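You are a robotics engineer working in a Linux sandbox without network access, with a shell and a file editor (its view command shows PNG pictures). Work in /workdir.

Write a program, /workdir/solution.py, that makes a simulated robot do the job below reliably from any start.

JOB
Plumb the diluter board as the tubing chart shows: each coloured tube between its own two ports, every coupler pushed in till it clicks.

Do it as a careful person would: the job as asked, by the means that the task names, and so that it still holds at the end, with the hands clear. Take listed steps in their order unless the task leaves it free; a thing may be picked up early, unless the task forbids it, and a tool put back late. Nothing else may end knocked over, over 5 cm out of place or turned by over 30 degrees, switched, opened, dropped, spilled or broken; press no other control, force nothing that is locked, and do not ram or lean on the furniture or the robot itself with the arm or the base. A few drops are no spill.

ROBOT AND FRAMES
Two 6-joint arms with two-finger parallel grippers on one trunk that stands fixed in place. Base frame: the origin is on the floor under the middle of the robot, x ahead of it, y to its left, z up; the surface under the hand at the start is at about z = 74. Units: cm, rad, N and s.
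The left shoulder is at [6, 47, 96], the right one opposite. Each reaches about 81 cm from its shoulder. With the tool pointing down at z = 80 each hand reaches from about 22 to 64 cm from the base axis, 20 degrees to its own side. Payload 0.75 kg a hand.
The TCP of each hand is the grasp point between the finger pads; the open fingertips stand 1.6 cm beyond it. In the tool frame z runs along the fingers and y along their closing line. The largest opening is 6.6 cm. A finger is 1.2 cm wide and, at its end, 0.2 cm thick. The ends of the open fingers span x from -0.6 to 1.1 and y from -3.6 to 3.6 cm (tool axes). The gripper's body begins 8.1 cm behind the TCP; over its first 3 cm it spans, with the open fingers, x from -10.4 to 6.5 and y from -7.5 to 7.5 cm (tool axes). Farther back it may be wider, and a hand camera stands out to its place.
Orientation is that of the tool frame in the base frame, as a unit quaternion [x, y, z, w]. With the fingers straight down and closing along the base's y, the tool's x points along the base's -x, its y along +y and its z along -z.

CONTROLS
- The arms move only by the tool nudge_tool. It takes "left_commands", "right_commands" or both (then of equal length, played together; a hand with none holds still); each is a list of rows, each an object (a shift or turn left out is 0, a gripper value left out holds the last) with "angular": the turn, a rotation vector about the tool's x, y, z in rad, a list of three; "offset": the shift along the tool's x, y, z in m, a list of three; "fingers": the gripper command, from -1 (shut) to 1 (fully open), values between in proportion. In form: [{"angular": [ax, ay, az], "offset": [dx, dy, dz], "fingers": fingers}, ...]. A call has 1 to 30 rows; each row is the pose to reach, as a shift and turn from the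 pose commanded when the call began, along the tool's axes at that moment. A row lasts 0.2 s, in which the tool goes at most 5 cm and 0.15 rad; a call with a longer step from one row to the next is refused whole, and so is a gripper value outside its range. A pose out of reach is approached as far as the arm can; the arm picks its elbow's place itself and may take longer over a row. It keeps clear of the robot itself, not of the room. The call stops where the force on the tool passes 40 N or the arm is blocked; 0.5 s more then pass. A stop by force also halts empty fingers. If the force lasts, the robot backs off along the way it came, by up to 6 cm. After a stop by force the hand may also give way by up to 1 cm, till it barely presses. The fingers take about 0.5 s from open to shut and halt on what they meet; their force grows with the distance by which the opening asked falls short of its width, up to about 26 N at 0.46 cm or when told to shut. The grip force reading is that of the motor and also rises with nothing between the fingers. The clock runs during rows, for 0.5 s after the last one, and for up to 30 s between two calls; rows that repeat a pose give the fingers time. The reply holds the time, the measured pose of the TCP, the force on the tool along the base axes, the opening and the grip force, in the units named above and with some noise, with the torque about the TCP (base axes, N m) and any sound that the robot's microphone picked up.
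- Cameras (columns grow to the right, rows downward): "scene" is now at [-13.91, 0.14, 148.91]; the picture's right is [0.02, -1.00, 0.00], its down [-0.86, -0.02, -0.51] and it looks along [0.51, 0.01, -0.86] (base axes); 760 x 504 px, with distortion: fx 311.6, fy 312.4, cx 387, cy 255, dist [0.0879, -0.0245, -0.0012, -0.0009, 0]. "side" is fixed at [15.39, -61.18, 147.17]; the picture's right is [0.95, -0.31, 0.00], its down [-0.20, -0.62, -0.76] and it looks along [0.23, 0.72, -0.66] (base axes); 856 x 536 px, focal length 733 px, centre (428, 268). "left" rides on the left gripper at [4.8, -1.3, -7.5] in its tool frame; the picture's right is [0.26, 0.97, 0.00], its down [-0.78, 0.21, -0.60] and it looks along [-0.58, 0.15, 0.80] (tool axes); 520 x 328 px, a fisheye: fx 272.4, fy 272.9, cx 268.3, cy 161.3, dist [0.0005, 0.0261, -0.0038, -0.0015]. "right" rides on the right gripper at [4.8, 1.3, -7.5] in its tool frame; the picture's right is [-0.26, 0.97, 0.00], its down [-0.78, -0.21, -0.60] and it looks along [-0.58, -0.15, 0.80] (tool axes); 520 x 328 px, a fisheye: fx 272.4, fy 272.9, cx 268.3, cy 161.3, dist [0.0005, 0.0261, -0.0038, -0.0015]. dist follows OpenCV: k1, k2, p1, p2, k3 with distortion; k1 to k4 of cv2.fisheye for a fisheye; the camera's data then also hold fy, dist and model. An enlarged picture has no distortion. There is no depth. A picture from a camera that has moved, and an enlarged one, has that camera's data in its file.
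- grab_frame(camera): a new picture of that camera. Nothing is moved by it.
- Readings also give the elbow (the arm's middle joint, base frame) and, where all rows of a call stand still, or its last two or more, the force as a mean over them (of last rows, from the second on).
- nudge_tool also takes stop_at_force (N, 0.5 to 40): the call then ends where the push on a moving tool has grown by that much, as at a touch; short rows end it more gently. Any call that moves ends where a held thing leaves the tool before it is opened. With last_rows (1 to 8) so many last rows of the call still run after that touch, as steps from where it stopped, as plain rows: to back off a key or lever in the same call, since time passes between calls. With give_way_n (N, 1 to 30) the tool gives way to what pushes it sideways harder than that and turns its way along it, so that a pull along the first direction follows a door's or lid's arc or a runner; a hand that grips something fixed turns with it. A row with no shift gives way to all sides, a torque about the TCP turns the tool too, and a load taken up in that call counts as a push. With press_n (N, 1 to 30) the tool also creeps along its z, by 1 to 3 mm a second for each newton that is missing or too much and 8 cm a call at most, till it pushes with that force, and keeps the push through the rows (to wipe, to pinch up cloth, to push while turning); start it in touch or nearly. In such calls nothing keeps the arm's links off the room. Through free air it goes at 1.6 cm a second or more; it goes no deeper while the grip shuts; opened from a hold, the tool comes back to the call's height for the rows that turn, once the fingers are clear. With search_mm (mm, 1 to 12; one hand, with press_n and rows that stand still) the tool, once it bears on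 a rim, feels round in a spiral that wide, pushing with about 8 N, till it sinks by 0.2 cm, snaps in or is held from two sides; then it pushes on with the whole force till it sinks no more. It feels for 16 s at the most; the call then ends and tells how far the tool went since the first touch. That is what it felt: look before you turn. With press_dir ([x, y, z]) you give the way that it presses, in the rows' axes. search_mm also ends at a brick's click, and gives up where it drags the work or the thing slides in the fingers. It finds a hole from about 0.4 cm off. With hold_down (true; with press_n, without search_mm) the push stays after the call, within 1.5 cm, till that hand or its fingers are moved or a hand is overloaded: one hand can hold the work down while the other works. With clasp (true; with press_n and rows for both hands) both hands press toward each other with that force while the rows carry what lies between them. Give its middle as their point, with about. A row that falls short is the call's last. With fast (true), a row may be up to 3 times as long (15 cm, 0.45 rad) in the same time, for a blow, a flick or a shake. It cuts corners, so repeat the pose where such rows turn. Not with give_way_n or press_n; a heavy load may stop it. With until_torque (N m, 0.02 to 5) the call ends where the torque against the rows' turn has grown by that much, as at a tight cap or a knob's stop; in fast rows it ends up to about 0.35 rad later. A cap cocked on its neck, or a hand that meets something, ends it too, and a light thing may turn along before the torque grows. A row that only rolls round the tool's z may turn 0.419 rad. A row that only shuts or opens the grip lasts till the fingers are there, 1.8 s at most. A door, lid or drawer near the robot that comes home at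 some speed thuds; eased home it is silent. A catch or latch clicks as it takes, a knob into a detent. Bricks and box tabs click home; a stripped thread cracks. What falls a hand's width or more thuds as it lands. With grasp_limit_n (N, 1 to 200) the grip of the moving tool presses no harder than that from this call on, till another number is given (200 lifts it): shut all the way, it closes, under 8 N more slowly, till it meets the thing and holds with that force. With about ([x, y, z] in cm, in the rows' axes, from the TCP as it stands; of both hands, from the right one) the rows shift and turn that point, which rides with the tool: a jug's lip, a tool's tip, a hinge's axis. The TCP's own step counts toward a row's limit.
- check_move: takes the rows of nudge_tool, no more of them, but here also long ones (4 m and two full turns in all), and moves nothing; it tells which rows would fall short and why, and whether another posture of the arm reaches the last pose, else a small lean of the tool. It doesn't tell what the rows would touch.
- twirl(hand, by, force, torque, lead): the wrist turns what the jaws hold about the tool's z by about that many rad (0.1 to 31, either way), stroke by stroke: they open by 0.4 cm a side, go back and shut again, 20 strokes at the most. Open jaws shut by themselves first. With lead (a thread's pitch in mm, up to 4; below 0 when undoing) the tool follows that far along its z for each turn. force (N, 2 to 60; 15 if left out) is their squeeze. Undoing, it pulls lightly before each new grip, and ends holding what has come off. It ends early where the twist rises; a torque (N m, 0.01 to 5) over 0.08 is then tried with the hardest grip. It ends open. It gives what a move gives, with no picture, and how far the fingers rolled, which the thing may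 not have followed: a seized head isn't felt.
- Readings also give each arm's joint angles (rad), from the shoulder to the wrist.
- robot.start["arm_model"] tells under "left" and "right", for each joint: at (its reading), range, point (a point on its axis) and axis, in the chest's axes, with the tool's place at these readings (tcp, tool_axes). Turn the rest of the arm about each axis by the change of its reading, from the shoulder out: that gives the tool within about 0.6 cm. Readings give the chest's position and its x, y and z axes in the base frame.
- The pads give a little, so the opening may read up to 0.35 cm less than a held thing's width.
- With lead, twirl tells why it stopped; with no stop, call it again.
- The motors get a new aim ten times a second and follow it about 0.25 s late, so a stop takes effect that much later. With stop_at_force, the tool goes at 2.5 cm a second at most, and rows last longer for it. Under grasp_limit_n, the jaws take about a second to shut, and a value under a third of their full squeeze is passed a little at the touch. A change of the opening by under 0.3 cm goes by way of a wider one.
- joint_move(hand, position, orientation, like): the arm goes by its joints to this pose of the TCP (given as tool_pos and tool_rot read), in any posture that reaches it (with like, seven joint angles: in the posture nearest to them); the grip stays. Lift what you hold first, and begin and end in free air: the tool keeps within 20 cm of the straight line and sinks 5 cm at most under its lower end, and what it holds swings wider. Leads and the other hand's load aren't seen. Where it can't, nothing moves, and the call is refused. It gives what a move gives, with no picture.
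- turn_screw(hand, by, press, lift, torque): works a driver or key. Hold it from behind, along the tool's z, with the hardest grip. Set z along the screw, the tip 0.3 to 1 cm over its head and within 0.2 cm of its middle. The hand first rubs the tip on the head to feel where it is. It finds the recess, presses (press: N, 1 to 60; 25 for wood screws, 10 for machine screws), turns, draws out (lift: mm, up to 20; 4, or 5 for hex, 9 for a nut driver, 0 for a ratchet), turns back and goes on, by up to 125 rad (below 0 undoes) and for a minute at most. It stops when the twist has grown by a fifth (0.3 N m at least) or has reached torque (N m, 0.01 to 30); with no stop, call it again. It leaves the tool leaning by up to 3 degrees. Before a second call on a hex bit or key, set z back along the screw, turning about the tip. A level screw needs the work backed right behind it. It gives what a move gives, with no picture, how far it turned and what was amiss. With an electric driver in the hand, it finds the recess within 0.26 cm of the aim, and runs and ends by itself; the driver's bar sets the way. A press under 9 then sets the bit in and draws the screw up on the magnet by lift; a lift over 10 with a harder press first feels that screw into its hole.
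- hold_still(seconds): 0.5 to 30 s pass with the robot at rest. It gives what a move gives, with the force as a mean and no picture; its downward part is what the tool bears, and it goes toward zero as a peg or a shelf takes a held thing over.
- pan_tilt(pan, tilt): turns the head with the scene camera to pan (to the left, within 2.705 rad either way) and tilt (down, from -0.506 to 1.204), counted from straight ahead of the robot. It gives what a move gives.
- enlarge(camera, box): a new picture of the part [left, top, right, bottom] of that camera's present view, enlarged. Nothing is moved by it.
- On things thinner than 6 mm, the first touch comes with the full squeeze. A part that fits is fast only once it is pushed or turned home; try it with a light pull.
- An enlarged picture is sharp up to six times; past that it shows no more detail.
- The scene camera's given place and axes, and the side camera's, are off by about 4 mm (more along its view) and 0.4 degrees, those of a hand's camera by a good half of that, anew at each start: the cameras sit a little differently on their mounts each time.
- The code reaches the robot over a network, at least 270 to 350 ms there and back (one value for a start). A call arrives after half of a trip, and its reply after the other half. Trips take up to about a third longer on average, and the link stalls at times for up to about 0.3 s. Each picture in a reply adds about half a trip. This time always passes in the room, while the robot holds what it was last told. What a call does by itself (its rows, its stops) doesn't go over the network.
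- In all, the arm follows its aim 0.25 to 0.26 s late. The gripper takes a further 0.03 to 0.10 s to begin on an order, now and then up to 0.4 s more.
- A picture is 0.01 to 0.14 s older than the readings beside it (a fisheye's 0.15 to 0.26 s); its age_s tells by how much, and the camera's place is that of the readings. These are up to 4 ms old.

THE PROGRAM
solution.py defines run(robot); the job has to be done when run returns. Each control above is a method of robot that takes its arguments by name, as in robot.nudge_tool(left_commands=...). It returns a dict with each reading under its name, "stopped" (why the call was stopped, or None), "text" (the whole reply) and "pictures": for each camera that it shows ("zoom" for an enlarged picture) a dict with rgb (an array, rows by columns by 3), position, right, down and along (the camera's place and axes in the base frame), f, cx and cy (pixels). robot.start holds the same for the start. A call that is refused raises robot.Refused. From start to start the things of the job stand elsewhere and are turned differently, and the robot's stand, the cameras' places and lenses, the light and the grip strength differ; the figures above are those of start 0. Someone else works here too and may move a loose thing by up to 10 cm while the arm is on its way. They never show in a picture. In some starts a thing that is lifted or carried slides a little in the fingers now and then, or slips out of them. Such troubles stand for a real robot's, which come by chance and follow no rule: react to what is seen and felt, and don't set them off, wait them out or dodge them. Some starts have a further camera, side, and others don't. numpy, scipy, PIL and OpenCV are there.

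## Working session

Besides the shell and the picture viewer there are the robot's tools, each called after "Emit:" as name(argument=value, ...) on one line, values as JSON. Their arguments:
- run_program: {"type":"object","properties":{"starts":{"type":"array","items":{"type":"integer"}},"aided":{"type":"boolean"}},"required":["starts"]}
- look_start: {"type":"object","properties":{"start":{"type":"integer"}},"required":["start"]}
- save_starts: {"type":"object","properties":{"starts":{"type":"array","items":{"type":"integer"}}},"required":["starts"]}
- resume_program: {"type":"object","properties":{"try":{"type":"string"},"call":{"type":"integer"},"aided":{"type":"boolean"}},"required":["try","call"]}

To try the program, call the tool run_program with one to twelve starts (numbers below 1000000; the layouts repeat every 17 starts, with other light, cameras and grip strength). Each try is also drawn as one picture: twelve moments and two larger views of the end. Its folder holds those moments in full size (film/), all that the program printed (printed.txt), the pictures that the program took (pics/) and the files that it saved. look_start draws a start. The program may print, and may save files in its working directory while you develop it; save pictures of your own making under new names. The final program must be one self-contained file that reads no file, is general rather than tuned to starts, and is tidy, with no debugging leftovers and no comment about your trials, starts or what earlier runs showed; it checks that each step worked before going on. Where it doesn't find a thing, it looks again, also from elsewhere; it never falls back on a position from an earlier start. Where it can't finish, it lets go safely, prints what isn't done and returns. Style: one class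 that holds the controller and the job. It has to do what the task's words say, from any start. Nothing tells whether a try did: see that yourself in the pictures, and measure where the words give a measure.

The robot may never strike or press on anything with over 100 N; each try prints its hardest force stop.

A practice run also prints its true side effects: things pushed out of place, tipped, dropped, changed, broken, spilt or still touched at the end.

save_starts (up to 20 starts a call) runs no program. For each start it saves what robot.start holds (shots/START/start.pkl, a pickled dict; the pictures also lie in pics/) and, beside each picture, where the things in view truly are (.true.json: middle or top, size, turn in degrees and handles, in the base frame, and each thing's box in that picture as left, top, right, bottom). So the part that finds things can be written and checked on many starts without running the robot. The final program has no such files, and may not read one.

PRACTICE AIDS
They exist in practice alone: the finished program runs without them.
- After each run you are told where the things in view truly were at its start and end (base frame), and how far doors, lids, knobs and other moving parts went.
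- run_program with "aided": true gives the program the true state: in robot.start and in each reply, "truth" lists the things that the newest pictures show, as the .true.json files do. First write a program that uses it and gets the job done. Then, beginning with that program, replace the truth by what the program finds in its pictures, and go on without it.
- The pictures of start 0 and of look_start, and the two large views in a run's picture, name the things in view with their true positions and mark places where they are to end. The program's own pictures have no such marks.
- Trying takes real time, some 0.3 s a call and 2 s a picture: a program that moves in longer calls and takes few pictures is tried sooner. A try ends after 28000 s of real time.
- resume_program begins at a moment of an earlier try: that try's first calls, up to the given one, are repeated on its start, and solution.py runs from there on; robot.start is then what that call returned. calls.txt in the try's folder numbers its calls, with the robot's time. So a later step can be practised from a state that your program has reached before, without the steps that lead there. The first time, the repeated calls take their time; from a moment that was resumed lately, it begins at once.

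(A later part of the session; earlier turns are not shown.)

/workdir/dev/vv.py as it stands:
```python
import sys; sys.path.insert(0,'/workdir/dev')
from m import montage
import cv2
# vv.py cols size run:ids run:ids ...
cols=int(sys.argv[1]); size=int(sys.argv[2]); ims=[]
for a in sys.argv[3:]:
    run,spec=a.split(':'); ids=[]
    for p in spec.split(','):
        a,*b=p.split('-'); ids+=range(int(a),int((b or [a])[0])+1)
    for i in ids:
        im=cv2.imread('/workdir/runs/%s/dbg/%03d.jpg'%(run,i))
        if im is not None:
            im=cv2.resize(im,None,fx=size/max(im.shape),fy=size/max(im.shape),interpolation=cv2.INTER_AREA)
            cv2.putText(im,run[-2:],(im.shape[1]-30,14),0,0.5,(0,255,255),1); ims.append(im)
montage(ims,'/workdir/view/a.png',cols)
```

```bash
cd /workdir && python dev/vv.py 4 470 033_start68004:42-45,56-60,69,72,73; cat src/b_vision.py
```

```text
# ---------------------------------------------------------------- looking

HUES = {"blue": 220, "green": 139, "red": 2, "yellow": 47}
COLOURS = (*HUES, "black")


def ramp(values, zero, one):
    return np.clip((values - zero) / (one - zero), 0, 1)


def grey_cast(rgb):
    """The colour that this camera gives to the grey things that fill most of its view."""
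    pixels = cv2.blur(rgb.astype(np.float32), (5, 5))[::4, ::4].reshape(-1, 3)
    pixels = pixels[(pixels.min(axis=1) > 35) & (pixels.max(axis=1) < 245)]
    return np.median(pixels / pixels.mean(axis=1, keepdims=True), axis=0)


def develop(shot, place, cast=None):
    """An enlarged picture, taken from this place, with its colour cast taken out."""
    cast = grey_cast(shot["rgb"]) if cast is None else cast
    rgb = cv2.GaussianBlur((shot["rgb"] / cast / 255).astype(np.float32), (0, 0), 0.7)
    value = rgb.max(axis=2)
    return {"rgb": rgb, "hsv": cv2.cvtColor(rgb, cv2.COLOR_RGB2HSV), "cast": cast,
            "shade": np.log(value + 0.03) + 0.6 * (value - rgb.min(axis=2)) / (value + 0.1),
            "eye": place[:3, 3], "view": inverse(place),
            "f": shot["f"], "cx": shot["cx"], "cy": shot["cy"]}


def disc(radius):
    return cv2.getStructuringElement(cv2.MORPH_ELLIPSE, (2 * int(radius) + 1,) * 2)


def likeness(picture, colour, depth):
    """For each pixel, from 0 to 1, how much it looks like a tube of this colour at this depth."""
    hue, saturation, value = cv2.split(picture["hsv"])
    if colour in HUES:
        off_hue = np.abs((hue - HUES[colour] + 180) % 360 - 180)
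        slack = 10 if colour == "yellow" else 24
        return ramp(off_hue, slack, slack / 2) * ramp(saturation, 0.3, 0.5)
    scale = picture["f"] / depth
    around = cv2.morphologyEx(cv2.medianBlur(value, 5), cv2.MORPH_CLOSE,
                              np.ones((2 * int(2.2 * scale) + 1,) * 2, np.uint8))
    dark = ramp(value / (around + 0.01), 0.6, np.interp(scale, (15, 25), (0.42, 0.28)))
    dark = cv2.morphologyEx(dark, cv2.MORPH_CLOSE, disc(4))
    return dark * ramp(saturation * value / (around + 0.01), 0.25, 0.12)


def cover(picture, bodies):
    """A mask of what these convex bodies, each a set of points, hide in the picture."""
    mask = np.zeros(picture["shade"].shape, np.uint8)
    for points in bodies:
        pixels = np.clip(project(picture, points), -9999, 9999).astype(np.int32)
        cv2.fillConvexPoly(mask, cv2.convexHull(pixels), 1)
    return mask.astype(np.float32)


def scattered(spread, count):
    return np.random.default_rng(0).uniform(-1, 1, (int(count), len(spread))) * spread


def climb(score, trials, step, rounds=10):
    """The best parameters, and their score, found by scattering ever closer round the best."""
    random = np.random.default_rng(0)
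    for _ in range(rounds):
        best = trials[np.argsort(-score(trials))[:8]]
        scatter = random.normal(size=(len(best), 40, len(step))) * step
        trials = np.concatenate([best, (best[:, None] + scatter).reshape(-1, len(step))])
        step = step * 0.8
    scores = score(trials)
    return trials[scores.argmax()], float(scores.max())


def fit_edges(picture, outline, start, spread, reach, hidden=None):
    """Lay a model's outline on the picture's edges, keeping within spread of start.

    outline(parameters) gives points and their outward directions. Returns the parameters and
    the share of the points in view that ended on an edge."""
    spread = np.asarray(spread, float)
    parameters = np.array(start, float)
    height, width = picture["shade"].shape
    for window in np.geomspace(max(reach, 2.5), 2.5, 6):
        points, outward = outline(parameters)
        pixels = project(picture, points)
        normals = unit(project(picture, points + 0.01 * outward) - pixels)
        steps = np.arange(-np.ceil(window) - 1, np.ceil(window) + 1.1, 0.25)
        across = pixels[:, None] + steps[:, None] * normals[:, None]
        sideways = normals[:, None, ::-1] * [1, -1]
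        profile = sum(sample(picture["rgb"], across + side * sideways) for side in (-1.5, 0, 1.5))
        slope = np.linalg.norm(profile[:, 8:] - profile[:, :-8], axis=2)
        slope /= profile.mean(axis=(1, 2))[:, None] + 0.15
        steps = steps[4:-4]
        peak = (slope * np.exp(-0.5 * (steps / window) ** 2)).argmax(axis=1)
        strength = slope[np.arange(len(peak)), peak]
        crest = np.maximum(slope - 0.6 * strength[:, None], 0)
        crest *= np.abs(steps - steps[peak][:, None]) < 2
        misses = (crest * steps).sum(axis=1) / (crest.sum(axis=1) + 1e-9)
        seen = ((pixels > 2) & (pixels < [width - 3, height - 3])).all(axis=1)
        if hidden is not None:
            seen &= sample(hidden, pixels[None])[0] < 0.5
        trust = seen * ramp(strength, 0.06, 0.3)
        gradient = np.column_stack([
            ((project(picture, outline(parameters + nudge)[0]) - pixels) * normals).sum(axis=1)
            for nudge in np.diag(spread * 1e-3)]) * 1e3
        change = np.zeros(len(spread))
        for scale in (window, window / 2, window / 4):
            weights = 2 * trust / (1 + ((misses - gradient @ change) / scale) ** 2) ** 2
            change = np.linalg.solve(
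                gradient.T * weights @ gradient + np.eye(len(spread)),
                gradient.T @ (weights * misses) - (parameters - start) / spread)
        parameters = parameters + change * spread
    on_edge = (np.abs(misses - gradient @ change) < 1.2) & (trust > 0.2)
    return parameters, on_edge.sum() / max(seen.sum(), 0.4 * len(seen))


# A coupler's profile, as (place along its axis, radius).
BARREL, STEM, TIP = 0.74, 0.32, 2.1
FRONT_RIM = np.array([(0.62, BARREL), (0.7, 0.66)])
REAR_RIM = np.array([(-1.7, BARREL), (-TIP, 0.49)])
TIP_RIM = np.array([(1.8, STEM), (TIP, 0.17)])


def silhouette(eye, centres, axis, stem=False):
    """Points on the outlines of couplers seen from eye, and the outward direction at each."""
    to_eye = eye - centres
    along = (to_eye * axis).sum(axis=-1, keepdims=True)
    away = np.maximum(np.linalg.norm(to_eye - along * axis, axis=-1, keepdims=True), 1.5)
    sideways = np.cross(axis, to_eye) / away
    lengthways = axis * np.linalg.norm(to_eye, axis=-1, keepdims=True) / away
    sides = [(place, BARREL) for place in np.linspace(-1.6, 0.55, 12)]
    ends = [(FRONT_RIM, 1, (0.4, 0.46, 0.52, 0.58)), (REAR_RIM, -1, (0.37, 0.44))]
    if stem:
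        sides += [(place, STEM) for place in np.linspace(1.1, 1.7, 4)]
        ends += [(FRONT_RIM, 1, (0.05, 0.15, 0.25, 0.63)), (TIP_RIM, 1, (0.03, 0.09))]
    points, outward = [], []
    for place, radius in sides:
        for sign in (1, -1):
            points.append(centres + place * axis
                          + sign * sideways * radius / np.sqrt(1 - (radius / away) ** 2))
            outward.append(sign * sideways)
    for rim, end, offsets in ends:
        for offset in offsets:
            bulge = np.sqrt(rim[:, 1] ** 2 - offset ** 2) * np.sign(end * (rim[:, 0] - along))
            places = along + (rim[:, 0] - along) * away / (away - bulge)
            place = end * (end * places).max(axis=-1, keepdims=True)
            for sign in (1, -1):
                points.append(centres + place * axis + sign * offset * sideways)
                outward.append(end * lengthways)
    return np.stack(points, axis=-2), np.stack(outward, axis=-2)


def coupler_scores(picture, like, centres, axis, gap, hidden=None):
    """How well couplers at these places match the likeness image: 1 at best, 0 for no match."""
    def look(points):
        pixels = project(picture, points)
        seen = 1 if hidden is None else 1 - sample(hidden, pixels)
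        return sample(like, pixels) * seen + 0.3 * (1 - seen)

    points, outward = silhouette(picture["eye"], centres, axis)
    contrast = look(points - gap * outward) - look(points + gap * outward)
    spine = look(centres[:, None] + np.array([-3.0, -2.5, -1.5, -0.7, 0.1, 1.7])[:, None]
                 * axis[:, None])
    return 0.7 * contrast.mean(axis=1) + spine @ [0.075, 0.075, 0.05, 0.05, 0.05, -0.15]


def edge_scores(picture, centres, axis, gap, hidden):
    """How much the picture changes across the outlines of couplers at these places, up to 1."""
    points, outward = silhouette(picture["eye"], centres, axis, stem=True)
    inside, outside = (sample(picture["rgb"], project(picture, points + side * outward))
                       for side in (-gap, gap))
    change = np.linalg.norm(inside - outside, axis=-1) / ((inside + outside).mean(axis=-1) + 0.1)
    seen = 1 - sample(hidden, project(picture, points))
    return (np.tanh(4 * change) * seen + 0.5 * (1 - seen)).mean(axis=1)


def fit_coupler(picture, colour, centre, axis, reach, lean, hidden, pinch=None):
    """Find a coupler within reach (cm) and lean (rad) of a guess in a close picture.

    pinch is the closing line of the fingers if they hold it. Returns its centre and axis, how
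    well its colour matches and how much of its outline lies on edges, both from 0 to 1."""
    depth = distance(centre, picture["eye"])
    like = likeness(picture, colour, depth)
    sideways = np.cross(axis, centre - picture["eye"]) if pinch is None else pinch
    shifts = axes(sideways, centre - picture["eye"])
    tilts = axes(axis, sideways)[:, :2]
    spread = np.array([min(reach, 2.0), reach, reach, lean, lean])
    step, slack = np.array([0.4, 0.15, 0.15, 0.08, 0.1]), np.array([0.6, 0.2, 0.2, 0.1, 0.15])
    if pinch is not None:
        spread[2:4] = step[2:4] = slack[2:4] = 0.03, 0.015

    def placed(parameters):
        return (centre + parameters[..., :3] @ shifts.T,
                unit(axis + parameters[..., 3:] @ tilts.T))

    def score(gap, edges):
        return lambda trials: (
            coupler_scores(picture, like, *placed(trials), max(gap, 0.1), hidden)
            + (edges and edges * edge_scores(picture, *placed(trials), gap, hidden))
            - 0.02 * ((trials / spread) ** 2).sum(axis=1))

    def outline(parameters):
        return silhouette(picture["eye"], *placed(parameters), stem=True)

    def refined(start, slack, bonus=0.0):
        fine, on_edge = fit_edges(picture, outline, start, slack,
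                                  0.06 * picture["f"] / depth, hidden)
        return on_edge + bonus, on_edge, fine

    fits = [] if pinch is None else [refined(np.zeros(5), slack * [1, 1, 1, 1, 0.3], 0.12)]
    if not fits or fits[0][1] < 0.85:
        rough, _ = climb(score(0.25, 0), scattered(spread, 400 + 1500 * reach ** 2), step, 6)
        seeds = [[rough, 0 * rough]]
        if lean > 0.5:
            seeds += [[climb(score(0.25, 0),
                             [*rough[:4], tilt] + scattered(step * [4, 4, 4, 3, 0], 900),
                             step * [1, 1, 1, 1, 0], 3)[0]] for tilt in (-1.4, -0.55, 0, 0.55, 1.4)]
        for guesses in seeds:
            near = np.concatenate([guess + scattered(step * 1.5, 1500) for guess in guesses])
            rough, _ = climb(score(0.07, 2), near, step / 2, 8)
            rough, _ = climb(score(0.035, 3), rough[None], step / 4, 6)
            found = placed(rough)[1]
            oddness = (ramp(found[2], 0.15, 0.6) + angle_between(found, axis) / 3) * (pinch is None)
            fits += [refined(rough + [0, 0, 0, 0, tilt], slack, -0.3 * (abs(tilt) + oddness))
                     for tilt in (0, 0.1, -0.1)]
    _, on_edge, fine = max(fits, key=lambda fit: fit[0])
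    match = coupler_scores(picture, like, *placed(fine[None]), 0.12, hidden)[0]
    return *placed(fine), match, on_edge


def coupler_cover(picture, centre, axis):
    """A mask of what this coupler hides."""
    frame = pose_of(centre, axes(axis, centre - picture["eye"]))
    return cover(picture, [carry(frame, np.concatenate([circle(radius + 0.04, 16) + place * UP
                                                        for place in places]))
                           for radius, places in ((BARREL, (-1.8, 0.7)), (STEM, (0.7, 2.0)))])


def circle(radius, count):
    angles = np.arange(count) * 2 * np.pi / count
    return radius * np.column_stack([np.cos(angles), np.sin(angles), np.zeros(count)])


def ring_contrast(picture, centres, radius, hidden=None):
    """How much paler than a port's ring, at each of these places, a circle of this radius is."""
    pale, dark = (project(picture, centres[:, None] + circle(size, 16)) for size in (radius, 0.64))
    contrast = np.tanh(2 * (sample(picture["shade"], pale) - sample(picture["shade"], dark)))
    if hidden is None:
        return contrast.mean(axis=1)
    seen = 1 - np.maximum(sample(hidden, pale), sample(hidden, dark))
    return (contrast * seen).sum(axis=1) / np.maximum(seen.sum(axis=1), 10)


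def ring_scores(picture, centres, hidden=None):
    return ring_contrast(picture, centres, RING_RADIUS + 0.18, hidden)


def fit_port(picture, centre, reach, hidden, neighbours=()):
    """Find a port within reach of a guess: (centre, normal), or None.

    A port is a dark ring on a paler block, with a bright rim round its hole. A ring that
    could as well be one of the neighbours is passed over."""
    frame = axes(centre - picture["eye"], UP)
    spread = np.array([0.7, 1, 1]) * reach
    rim, ray = circle(1, 64), frame[:, 2]
    wall = RING_HEIGHT * (rim @ ray < 0)[:, None]

    def score(trials):
        centres = centre + trials @ frame.T
        return (ring_scores(picture, centres, hidden)
                + 0.4 * ring_contrast(picture, centres, HOLE_RIM, hidden)
                - 0.03 * ((trials / spread) ** 2).sum(axis=1))

    def outline(parameters):
        tilt = turn([*parameters[3:], 0])
        return (centre + frame @ parameters[:3] + (RING_RADIUS * rim - wall * UP) @ tilt.T,
                unit(np.cross(ray, np.cross(UP, rim) @ tilt.T)))

    trials = scattered(spread, 600 + 2500 * reach ** 2)
    for _ in range(4):
        rough, _ = climb(score, trials, np.array([0.06, 0.1, 0.5]))
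        fine, on_edge = fit_edges(picture, outline, [*rough, 0, 0], [0.2, 0.2, 1.0, 0.06, 0.06],
                                  0.1 * picture["f"] / distance(centre, picture["eye"]), hidden)
        found = centre + frame @ fine[:3]
        bright_rim = ring_contrast(picture, found[None], HOLE_RIM, hidden)[0]
        dark_ring = ring_scores(picture, found[None], hidden)[0]
        leeway = min([reach + 1.5] + [distance(found[:2], other[:2]) - 1 for other in neighbours])
        if (2 * on_edge + dark_ring + bright_rim > (2.4 if bright_rim > 0.08 else 2.7)
                and distance(found[:2], centre[:2]) < leeway):
            return found, turn([*fine[3:], 0]) @ UP
        trials = trials[np.linalg.norm(trials[:, :2] - rough[:2], axis=1) > 0.4 * min(reach, 2)]
    return None


def flat_pose(parameters):
    return pose_of([parameters[0], parameters[1], 0], turn([0, 0, parameters[2]]))


def find_board(picture):
    """The board's pose, from the pattern of its ten rings, and how clearly they show."""
    cell = 0.25
    xs, ys = np.arange(25, 80, cell), np.arange(-45, 45, cell)
    grid = np.stack(np.meshgrid(xs, ys, [PORT_Z], indexing="ij"), axis=-1)[:, :, 0]
    rings = np.stack([ring_scores(picture, row) for row in grid]).astype(np.float32)

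    def score(trials):
        places = (trials[:, :1] + 1j * trials[:, 1:2]
                  + np.exp(1j * trials[:, 2:]) * (PORT_XY @ [1, 1j]))
        cells = np.stack([places.imag - ys[0], places.real - xs[0]], axis=-1) / cell
        return sample(rings, cells).mean(axis=1)

    peaks = np.argwhere((rings == cv2.dilate(rings, disc(4))) & (rings > 0.25))
    peaks = peaks[np.argsort(-rings[tuple(peaks.T)])[:80]]
    if len(peaks) < 5:
        return np.eye(4), 0.0
    trials = np.array([[*(grid[tuple(peak)][:2] - turn([0, 0, yaw])[:2, :2] @ port), yaw]
                       for peak in peaks for port in PORT_XY[4:8]
                       for yaw in np.arange(-0.6, 0.61, 0.02)])
    best, match = climb(score, trials, np.array([0.15, 0.15, 0.01]))
    return flat_pose(best), match


def finger_points(opening, sign, back, x, y):
    """Points of a finger, back from its end: x from -1 to 1 across it, y from 0 to 1 outward."""
    back, x, y = np.broadcast_arrays(back, x, y)
    thickness = (1 - y) * 0.088 * back + y * (0.17 + 0.29 * back)
    return np.stack([x * (0.55 + 0.27 * back), sign * (opening / 2 + thickness), 1.6 - back],
                    axis=-1)


def finger_cover(picture, tool, opening):
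    corners = np.meshgrid([0, 6.0], [-1, 1], [0, 1])
    return cover(picture, [carry(tool, finger_points(opening, sign, *corners).reshape(-1, 3))
                           for sign in (1, -1)])


def fit_fingers(picture, tool, opening):
    """How far the fingers seem to lie from their place, in tool axes, and how sure that is."""
    back, across = np.linspace(0.15, 1.6, 10), np.linspace(-0.75, 0.75, 10)
    points = np.concatenate([finger_points(opening, sign, *edge) for sign in (1, -1)
                             for edge in ((back, 1, 1), (back, -1, 0), (0, across, 0))])
    outward = np.repeat(unit([direction for sign in (1, -1) for direction in
                              ((1, 0.3 * sign, 0.8), (0, -sign, 0), (0, -sign, 0))]), 10, axis=0)

    def score(trials):
        outside, inside = (sample(picture["shade"], project(
            picture, carry(tool, points + gap * outward + trials[:, None]))) for gap in (0.1, -0.1))
        return np.tanh(2 * (outside - inside)).mean(axis=1)

    rough, _ = climb(score, scattered([1, 1, 1], 4000), np.full(3, 0.1))
    return fit_edges(picture, lambda shift: (carry(tool, points + shift), outward @ tool[:3, :3].T),
                     rough, np.full(3, 0.3), 0.06 * picture["f"] / 10)


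def thick_spots(like, radius, count):
    """Pixels in the middle of the thickest patches of a likeness image, the thickest first."""
    mean = cv2.GaussianBlur(like, (0, 0), 0.6 * radius)
    spots = np.argwhere((mean == cv2.dilate(mean, disc(2 * radius))) & (mean > 0.35))
    kept = []
    for spot in spots[np.argsort(-mean[tuple(spots.T)])][:50 * count]:
        if len(kept) < count and all(distance(spot[::-1], other) > 2 * radius for other in kept):
            kept.append(spot[::-1].astype(float))
    return kept


def match_dots(dots):
    """Match ten pixels to the pattern of the ports: (worst miss, port of each, homography)."""
    pattern = -PORT_XY[:, ::-1]
    scaled = [(points - points.mean(axis=0)) / points.std(axis=0) * pattern.std(axis=0)
              for points in (dots, pattern)]
    _, order = linear_sum_assignment(cdist(*scaled, "sqeuclidean"))
    mapping, _ = cv2.findHomography(dots, pattern[order])
    if mapping is None:
        return np.inf, order, mapping
    misses = cv2.perspectiveTransform(dots[None], mapping)[0] - pattern[order]
    return np.abs(misses).max(), order, mapping


def read_chart(picture, board):
    """The two ports of each colour, as the dots on the chart show, and its pose; or None.

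    Lettering can look like a black dot, so the dots are those that fit the ports best."""
    hue, saturation, _ = cv2.split(cv2.blur(picture["hsv"], (5, 5)))
    field = (np.abs(hue - 42) < 14) & (saturation > 0.14) & (saturation < 0.42)
    table = [(x, y, z) for x in (-60, 9) for y in (-40, 40) for z in (TABLE_Z, 75.5)]
    field = field * (1 - cover(picture, [carry(board, table)]))
    field = cv2.morphologyEx(field.astype(np.uint8), cv2.MORPH_OPEN, disc(2))
    contours, _ = cv2.findContours(field, cv2.RETR_EXTERNAL, cv2.CHAIN_APPROX_SIMPLE)
    if not contours:
        return None
    sheet = cv2.fillConvexPoly(np.zeros(field.shape, np.float32),
                               cv2.convexHull(max(contours, key=cv2.contourArea)), 1)
    depth = distance(carry(board, [18, 0, 87]), picture["eye"])
    pairs = [itertools.combinations(thick_spots(likeness(picture, colour, depth) * sheet,
                                                0.7 * picture["f"] / depth, count), 2)
             for colour, count in zip(COLOURS, (3, 3, 3, 3, 8))]
    fits = [match_dots(np.concatenate(dots)) for dots in itertools.product(*pairs)]
    miss, order, mapping = min(fits, key=lambda fit: fit[0], default=(np.inf, None, None))
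    if miss > 0.7:
        return None
    names = np.array(list(PORTS))[order].reshape(-1, 2).tolist()
    corners = cv2.perspectiveTransform(CHART_FOOT[None], np.linalg.inv(mapping))[0]
    left, right = at_height(picture, corners, TABLE_Z)
    return (dict(zip(COLOURS, names)),
            flat_pose([*(left + right)[:2] / 2, heading_of(left - right) - np.pi / 2]))


def floor_under(board, point):
    x, y, _ = carry(inverse(board), point)
    return PLATE_Z if abs(x) < PLATE_X - 0.3 and abs(y) < PLATE_Y - 0.3 else TABLE_Z


def resting_height(axis):
    """How high a coupler's centre is above what it lies or stands on."""
    sink = np.abs(axis[..., 2])
    return np.maximum(TIP * sink, 0.6 * sink + BARREL * np.sqrt(1 - sink ** 2))


def strand_score(like, start, toward, scale, length, swing):
    """How well a tube leaves the pixel start in about this direction, from 0 to 1.

    scale is the number of pixels to a cm."""
    def look(points):
        return sample(like, np.stack([points.real, points.imag], axis=-1))

    offsets, bends = np.meshgrid(np.linspace(-swing, swing, 21), np.linspace(-0.3, 0.3, 25))
    steps = 0.5 * scale * np.exp(1j * (heading_of(toward) + offsets.reshape(-1, 1)
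                                       + bends.reshape(-1, 1) * np.arange(0, length, 0.5)))
    line = complex(*start) + np.cumsum(steps, axis=1)
    beside = (look(line + 1.6j * steps) + look(line - 1.6j * steps)) / 2
    return float((look(line) - beside).mean(axis=1).max())


def end_score(picture, like, centre, axis):
    """0 where a tube leaves this coupler's rear and none its front; less where it isn't so."""
    rear, front = project(picture, [centre - TIP * axis, centre + 0.7 * axis])
    scale = picture["f"] / distance(centre, picture["eye"])
    return 0.3 * (strand_score(like, rear, rear - front, scale, 7, 0.7) - 1
                  - strand_score(like, front, front - rear, scale, 4, 1.2))


def resting_coupler(picture, like, board, pixel, outward_from=None):
    """The coupler that best explains a thick patch of the overview, and its score.

    It lies flat, or stands on its tip if its tube arches over from the port outward_from."""
    below = at_height(picture, pixel, 76.0)
    floor = floor_under(board, below)

    def placed(trials):
        heading, dip = trials[..., 2], np.clip(trials[..., 3], 0, 1.5)
        axis = np.stack([np.cos(heading) * np.cos(dip), np.sin(heading) * np.cos(dip),
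                         -np.sin(dip)], axis=-1)
        height = floor + resting_height(axis) - 0.7 * axis[..., 2]
        return at_height(picture, pixel + trials[..., :2], height[..., None]) + 0.7 * axis, axis

    def score(trials):
        centres, axis = placed(trials)
        if outward_from is None:
            oddness = np.abs(axis[:, 2])
        else:
            usual = 0.6 * unit((centres - outward_from) * [1, 1, 0]) - 0.8 * UP
            oddness = 0.5 * np.linalg.norm(axis - usual, axis=1)
        end_on = ramp(np.abs(axis @ sight(picture, pixel)), 0.9, 1.0)
        return coupler_scores(picture, like, centres, axis, 0.2) - 0.15 * oddness - 0.3 * end_on

    scale = picture["f"] / distance(picture["eye"], below)
    trials = np.random.default_rng(0).uniform([-0.5 * scale, -0.5 * scale, -np.pi, -0.5],
                                              [0.5 * scale, 0.5 * scale, np.pi, 1.4], (1000, 4))
    step = np.array([0.15 * scale, 0.15 * scale, 0.15, 0.15])
    best, _ = climb(score, trials, step, 5)
    fits = [climb(score, best + [[0, 0, flip, 0]], step / 2, 5) for flip in (0, np.pi)]
    return max(((placed(fit), match + end_score(picture, like, *placed(fit)))
                for fit, match in fits), key=lambda fit: fit[1])


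def upright_coupler(picture, like, centre):
    """The coupler that stands in a port with its centre near this place, and its score."""
    def score(shifts):
        return (coupler_scores(picture, like, centre + shifts, np.tile(-UP, (len(shifts), 1)), 0.2)
                - 0.1 * (shifts ** 2).sum(axis=1))

    shift, match = climb(score, scattered([0.5, 0.5, 0.5], 200), np.full(3, 0.1), 3)
    return (centre + shift, -UP), match
```

View /workdir/view/a.png

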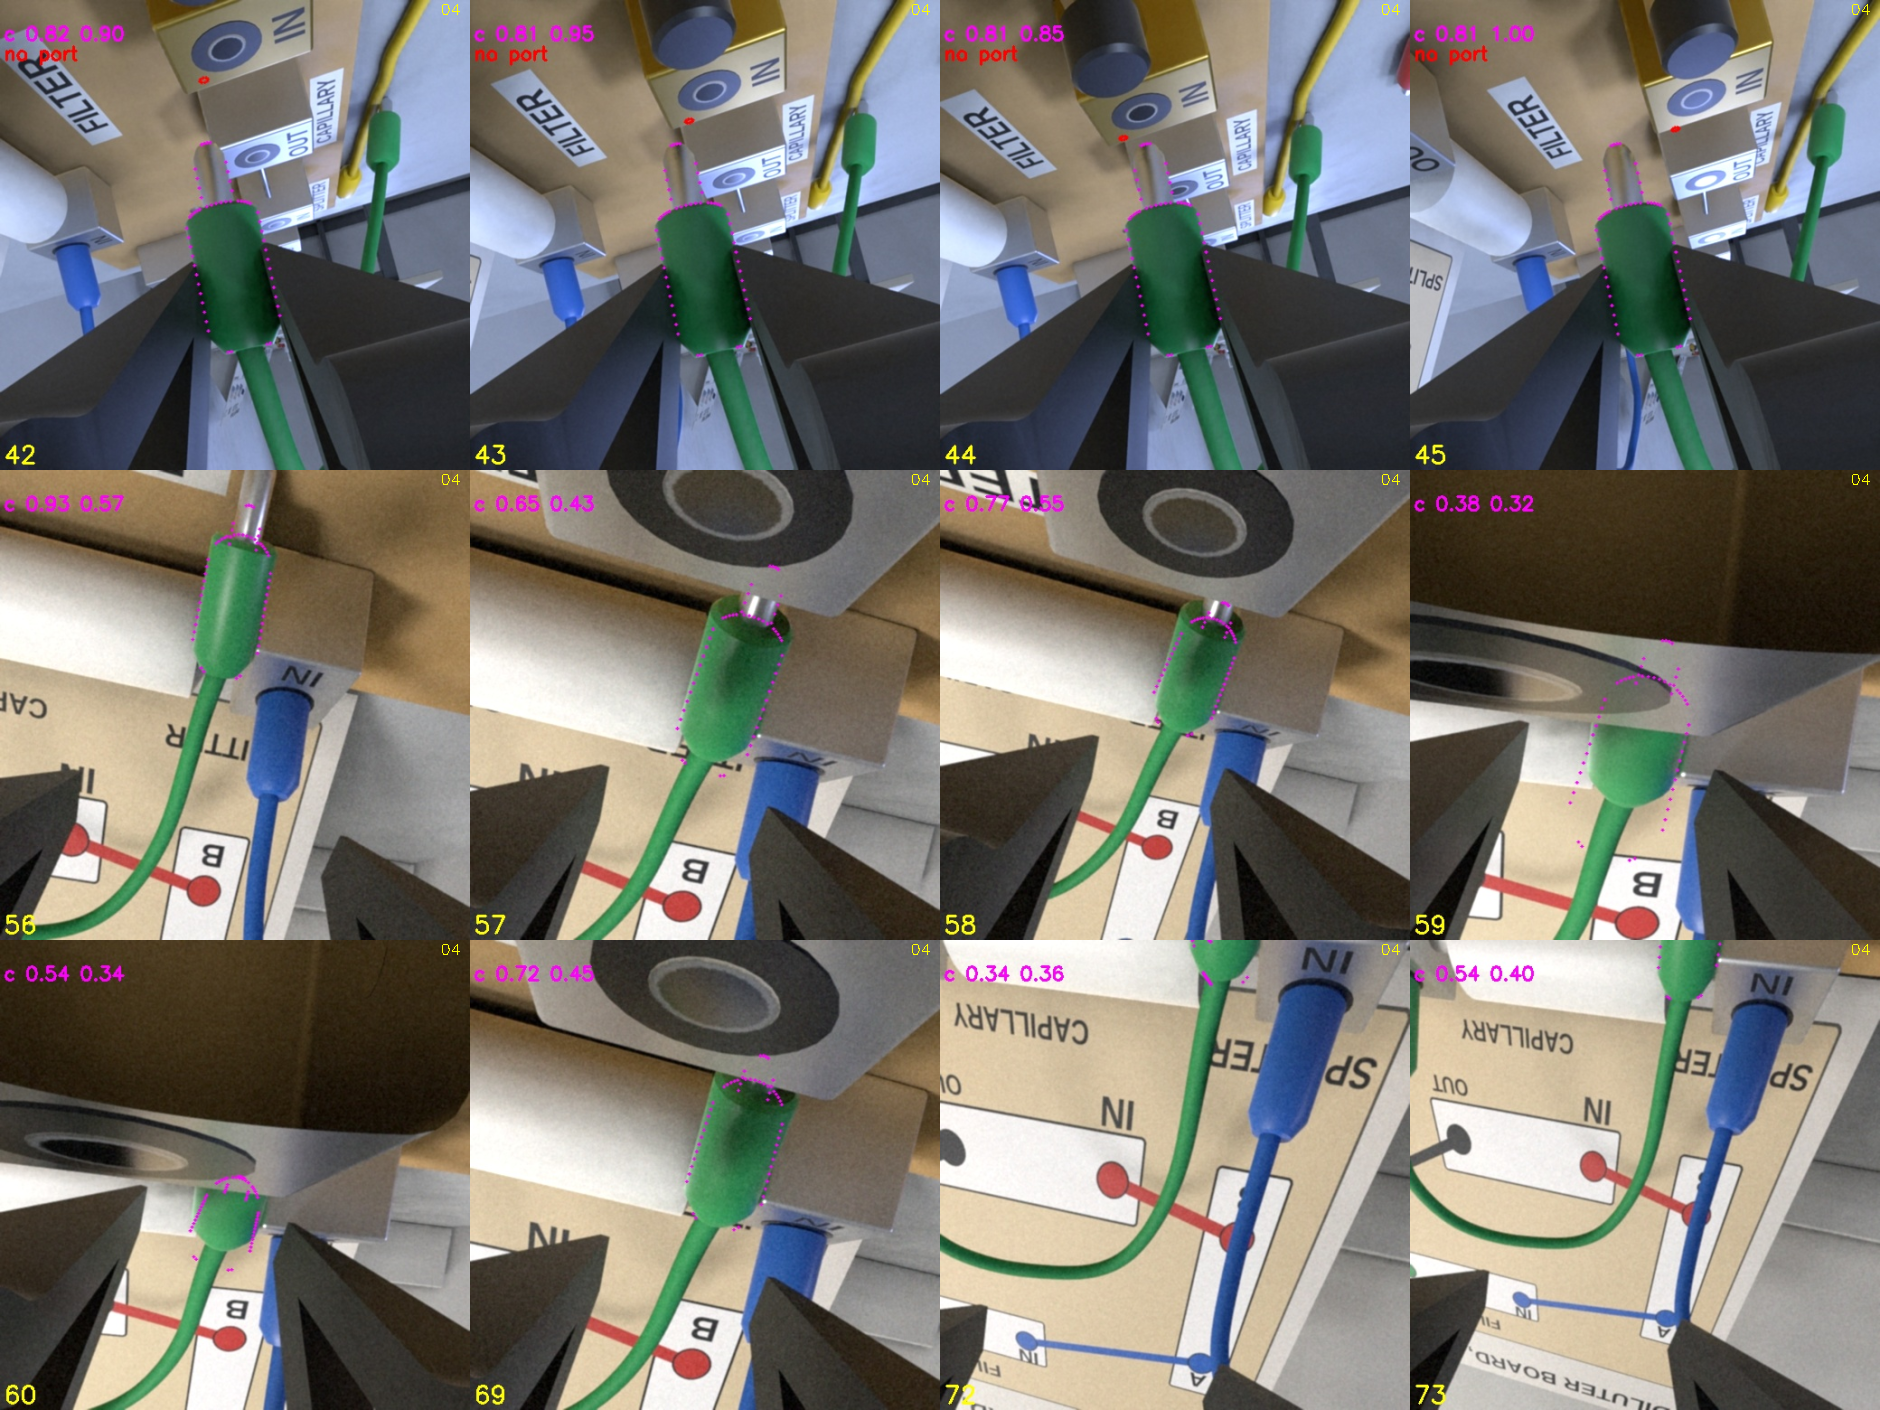

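```bash
cd /workdir && ls runs | sed 's/_start.*//' | uniq -c | tr '\n' ' '; echo; ls runs/*/trace.txt | sed 's#runs/##; s/_start.*//' | uniq -c | tr '\n' ' '; echo; ls dev; cat src/a_geom.py; nproc; df -h /workdir | tail -1
```

```text
      1 002       1 003       1 004       1 005       1 006       1 007       1 008       1 009       8 010       4 011       2 012       4 013       1 014       4 015       6 016       1 017       4 018       9 019       8 020       1 021       1 022       1 023       1 024       1 025      12 026      12 027      12 028      12 029       1 030      12 031      12 032       2 033 
      4 011       2 012       4 013       1 014       4 015       6 016       1 017       4 018       9 019       8 020       1 021       1 022       1 023       1 024       1 025      12 026      12 027       1 030       2 033 
base.py
build.sh
cam.py
col.py
drop.py
e1.py
e2.py
e3.py
e4.py
e5.py
e6.py
e7.py
ed.py
env.py
f1.py
f2.py
f3.py
f4.py
f5.py
f6.py
fits.py
fr.py
g1.py
g2.py
g3.py
g4.py
g5.py
j1.py
j2.py
j3.py
j4.py
j5.py
j6.py
kin.py
logs.py
m.py
ov.py
overviews.pkl
p1.py
p2.py
ports.pkl
pp.py
q1.py
q2.py
q3.py
q4.py
q5.py
q6.py
q7.py
q8.py
r1.py
r2.py
r20.py
r21.py
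r220.py
s.py
solution_028.py
solution_031.py
st.py
sv1.py
sv2.py
sv3.py
sv4.py
sv5.py
sv6.py
sv7.py
sv8.py
t1.py
t2.py
t3.py
t4.py
tail.py
v.py
v2.py
vv.py
"""Plumb the diluter board as its tubing chart shows.

Lengths are in cm and angles in rad. A pose is a 4 x 4 matrix in the base frame. A coupler is
a pair (centre, axis), its axis pointing from the tube to the steel stem.
"""
import contextlib
import functools
import itertools

import cv2
import numpy as np
from scipy.optimize import linear_sum_assignment
from scipy.spatial import cKDTree
from scipy.spatial.distance import cdist
from scipy.spatial.transform import Rotation

UP = np.array([0.0, 0.0, 1.0])
SIDE = {"left": 1, "right": -1}
TABLE_Z = 74.0

# The board, in its own frame (x away from the robot, y to the left, z as in the base frame).
PORTS = {
    "splitter A": (3.2, 19.0), "splitter B": (-3.2, 19.0),
    "filter in": (4.8, 6.0), "filter out": (4.8, -6.0),
    "capillary in": (-4.4, 12.0), "capillary out": (-4.4, 2.5),
    "valve in": (-4.4, -4.0), "valve out": (-4.4, -12.0),
    "mixer A": (3.2, -19.0), "mixer B": (-3.2, -19.0),
}
PORT_XY = np.array(list(PORTS.values()))
PLATE_X, PLATE_Y, PLATE_Z, PORT_Z = 8.5, 22.5, 75.1, 78.1
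RING_RADIUS, RING_HEIGHT, HOLE_RIM = 0.84, 0.04, 0.41

# The chart, in its own frame (the origin under the middle of its lower edge, x to its back).
CHART_Y, CHART_HEIGHT, CHART_LEAN = 21.0, 26.5, 0.35
CHART_FOOT = np.array([(-24.0, 11.35), (24.0, 11.35)])      # its lower corners, as if drawn on it


# ---------------------------------------------------------------- geometry

def unit(vector):
    vector = np.asarray(vector, float)
    return vector / np.maximum(np.linalg.norm(vector, axis=-1, keepdims=True), 1e-12)


def distance(a, b):
    return float(np.linalg.norm(np.subtract(a, b)))


def angle_between(a, b):
    return float(np.arccos(np.clip(unit(a) @ unit(b), -1, 1)))


def level(heading):
    return np.array([np.cos(heading), np.sin(heading), 0.0])


def heading_of(vector):
    return float(np.arctan2(vector[1], vector[0]))


def wrapped(angle):
    return (angle + np.pi) % (2 * np.pi) - np.pi


def turn(rotvec):
    return cv2.Rodrigues(np.asarray(rotvec, float))[0]


def rotvec_of(pose):
    return Rotation.from_matrix(pose[:3, :3]).as_rotvec()


def axes(z, x):
    """The rotation with this z axis whose x axis is nearest to x."""
    z = unit(z)
    x = unit(x - z * np.dot(x, z))
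    return np.column_stack([x, np.cross(z, x), z])


def pose_of(position, rotation):
    pose = np.eye(4)
    pose[:3, :3], pose[:3, 3] = rotation, position
    return pose


def shifted(pose, shift):
    return pose_of(pose[:3, 3] + shift, pose[:3, :3])


def inverse(pose):
    return pose_of(-pose[:3, :3].T @ pose[:3, 3], pose[:3, :3].T)


def carry(pose, points):
    return np.asarray(points, float) @ pose[:3, :3].T + pose[:3, 3]


def straight(start, end, stride=3.0, swing=0.1):
    """Evenly spaced poses from start (left out) to end."""
    shift, spin = end[:3, 3] - start[:3, 3], rotvec_of(inverse(start) @ end)
    count = int(max(np.linalg.norm(shift) / stride, np.linalg.norm(spin) / swing)) + 1
    return [pose_of(start[:3, 3] + shift * part, start[:3, :3] @ turn(spin * part))
            for part in np.arange(1, count + 1) / count]


# ---------------------------------------------------------------- the arms

UPPER_ARM, FOREARM, HAND = np.hypot(30, 6), 30.0, 20.0
ELBOW_OFFSET = np.arctan2(6, 30)
FLANGE = np.array([[0.0, 0, 1], [0, 1, 0], [-1, 0, 0]])
JOINTS_LOW = np.array([-2.9, -1.7, 0.15, -2.85, 0.25, -2.9])
JOINTS_HIGH = np.array([2.9, 1.17, 2.95, 2.85, 2.1, 2.9])
STIFFNESS = np.array([8e3, 21e3, 16e3, 13e3, 17e3, 2e3])        # N cm per rad
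PLAY = np.array([0.002, 0.013, 0.006, 0.006, 0.004, 0.002])     # each joint's lag from friction
MOST_TRIM = np.array([0.015, 0.012, 0.015, 0.02, 0.015, 0.03])


def shoulder(hand):
    return np.array([6.0, 47.0 * SIDE[hand], 96.0])


def tool_at(hand, joints):
    """Forward kinematics."""
    sign = -SIDE[hand]
    swivel = turn([0, 0, sign * joints[0]])
    elbow = shoulder(hand) + swivel @ turn([0, joints[1] + ELBOW_OFFSET, 0]) @ UP * UPPER_ARM
    forearm = swivel @ turn([0, joints[1] + joints[2] - np.pi / 2, 0])
    flange = (forearm @ turn([sign * joints[3], 0, 0]) @ turn([0, joints[4], 0])
              @ turn([sign * joints[5], 0, 0]))
    return pose_of(elbow + forearm[:, 0] * FOREARM + flange[:, 0] * HAND, flange @ FLANGE)


def joints_for(hand, pose):
    """Inverse kinematics, elbow up and wrist unflipped; beyond reach the arm is stretched."""
    sign = -SIDE[hand]
    wrist = pose[:3, 3] - pose[:3, 2] * HAND - shoulder(hand)
    span = np.linalg.norm(wrist)
    swivel, rise = heading_of(wrist), np.arcsin(wrist[2] / span)
    difference = UPPER_ARM ** 2 - FOREARM ** 2
    upper = rise + np.arccos(np.clip((span ** 2 + difference) / (2 * UPPER_ARM * span), -1, 1))
    fore = np.arccos(np.clip((span ** 2 - difference) / (2 * FOREARM * span), -1, 1)) - rise
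    lift = np.pi / 2 - upper - ELBOW_OFFSET
    rest = (turn([0, 0, swivel]) @ turn([0, fore, 0])).T @ pose[:3, :3] @ FLANGE.T
    return np.array([sign * swivel, lift, fore + np.pi / 2 - lift,
                     sign * np.arctan2(rest[1, 0], -rest[2, 0]),
                     np.arccos(np.clip(rest[0, 0], -1, 1)),
                     sign * np.arctan2(rest[0, 1], rest[0, 2])])


def sag(hand, joints):
    """How far each joint gives under the arm's weight."""
    reach = distance(tool_at(hand, joints)[:2, 3], shoulder(hand)[:2])
    return np.array([0, 0.00047 * (reach - 9), 0.0063, 0, 0, 0])


def yielding(hand, joints, point, forces):
    """How far the soft joints must be led to make a point of the tool bear with these forces."""
    levers = [carry(tool_at(hand, joints + nudge), point) - carry(tool_at(hand, joints), point)
              for nudge in np.eye(6) * 1e-4]
    return np.asarray(forces) @ np.transpose(levers) * 1e4 / STIFFNESS


# ---------------------------------------------------------------- cameras

def camera_pose(picture):
    left, _, right = np.linalg.svd(
        np.column_stack([picture["right"], picture["down"], picture["along"]]))
    return pose_of(picture["position"], left @ right)


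def project(picture, points):
    """Pixels of base-frame points, as the picture would show them without distortion."""
    local = carry(picture["view"], points)
    depth = np.maximum(local[..., 2:], 0.1)
    return local[..., :2] / depth * picture["f"] + [picture["cx"], picture["cy"]]


def sight(picture, pixels):
    """Unit directions, in the base frame, in which the camera sees these pixels."""
    flat = (np.asarray(pixels, float) - [picture["cx"], picture["cy"]]) / picture["f"]
    local = np.concatenate([flat, np.ones_like(flat[..., :1])], axis=-1)
    return unit(local @ picture["view"][:3, :3])


def at_height(picture, pixels, z):
    rays = sight(picture, pixels)
    return picture["eye"] + rays * (z - picture["eye"][2]) / rays[..., 2:]


def sample(image, pixels):
    return cv2.remap(image, pixels.astype(np.float32), None, cv2.INTER_LINEAR,
                     borderMode=cv2.BORDER_REPLICATE)
2
/dev/vda        252G   12G   70G  15% /
```

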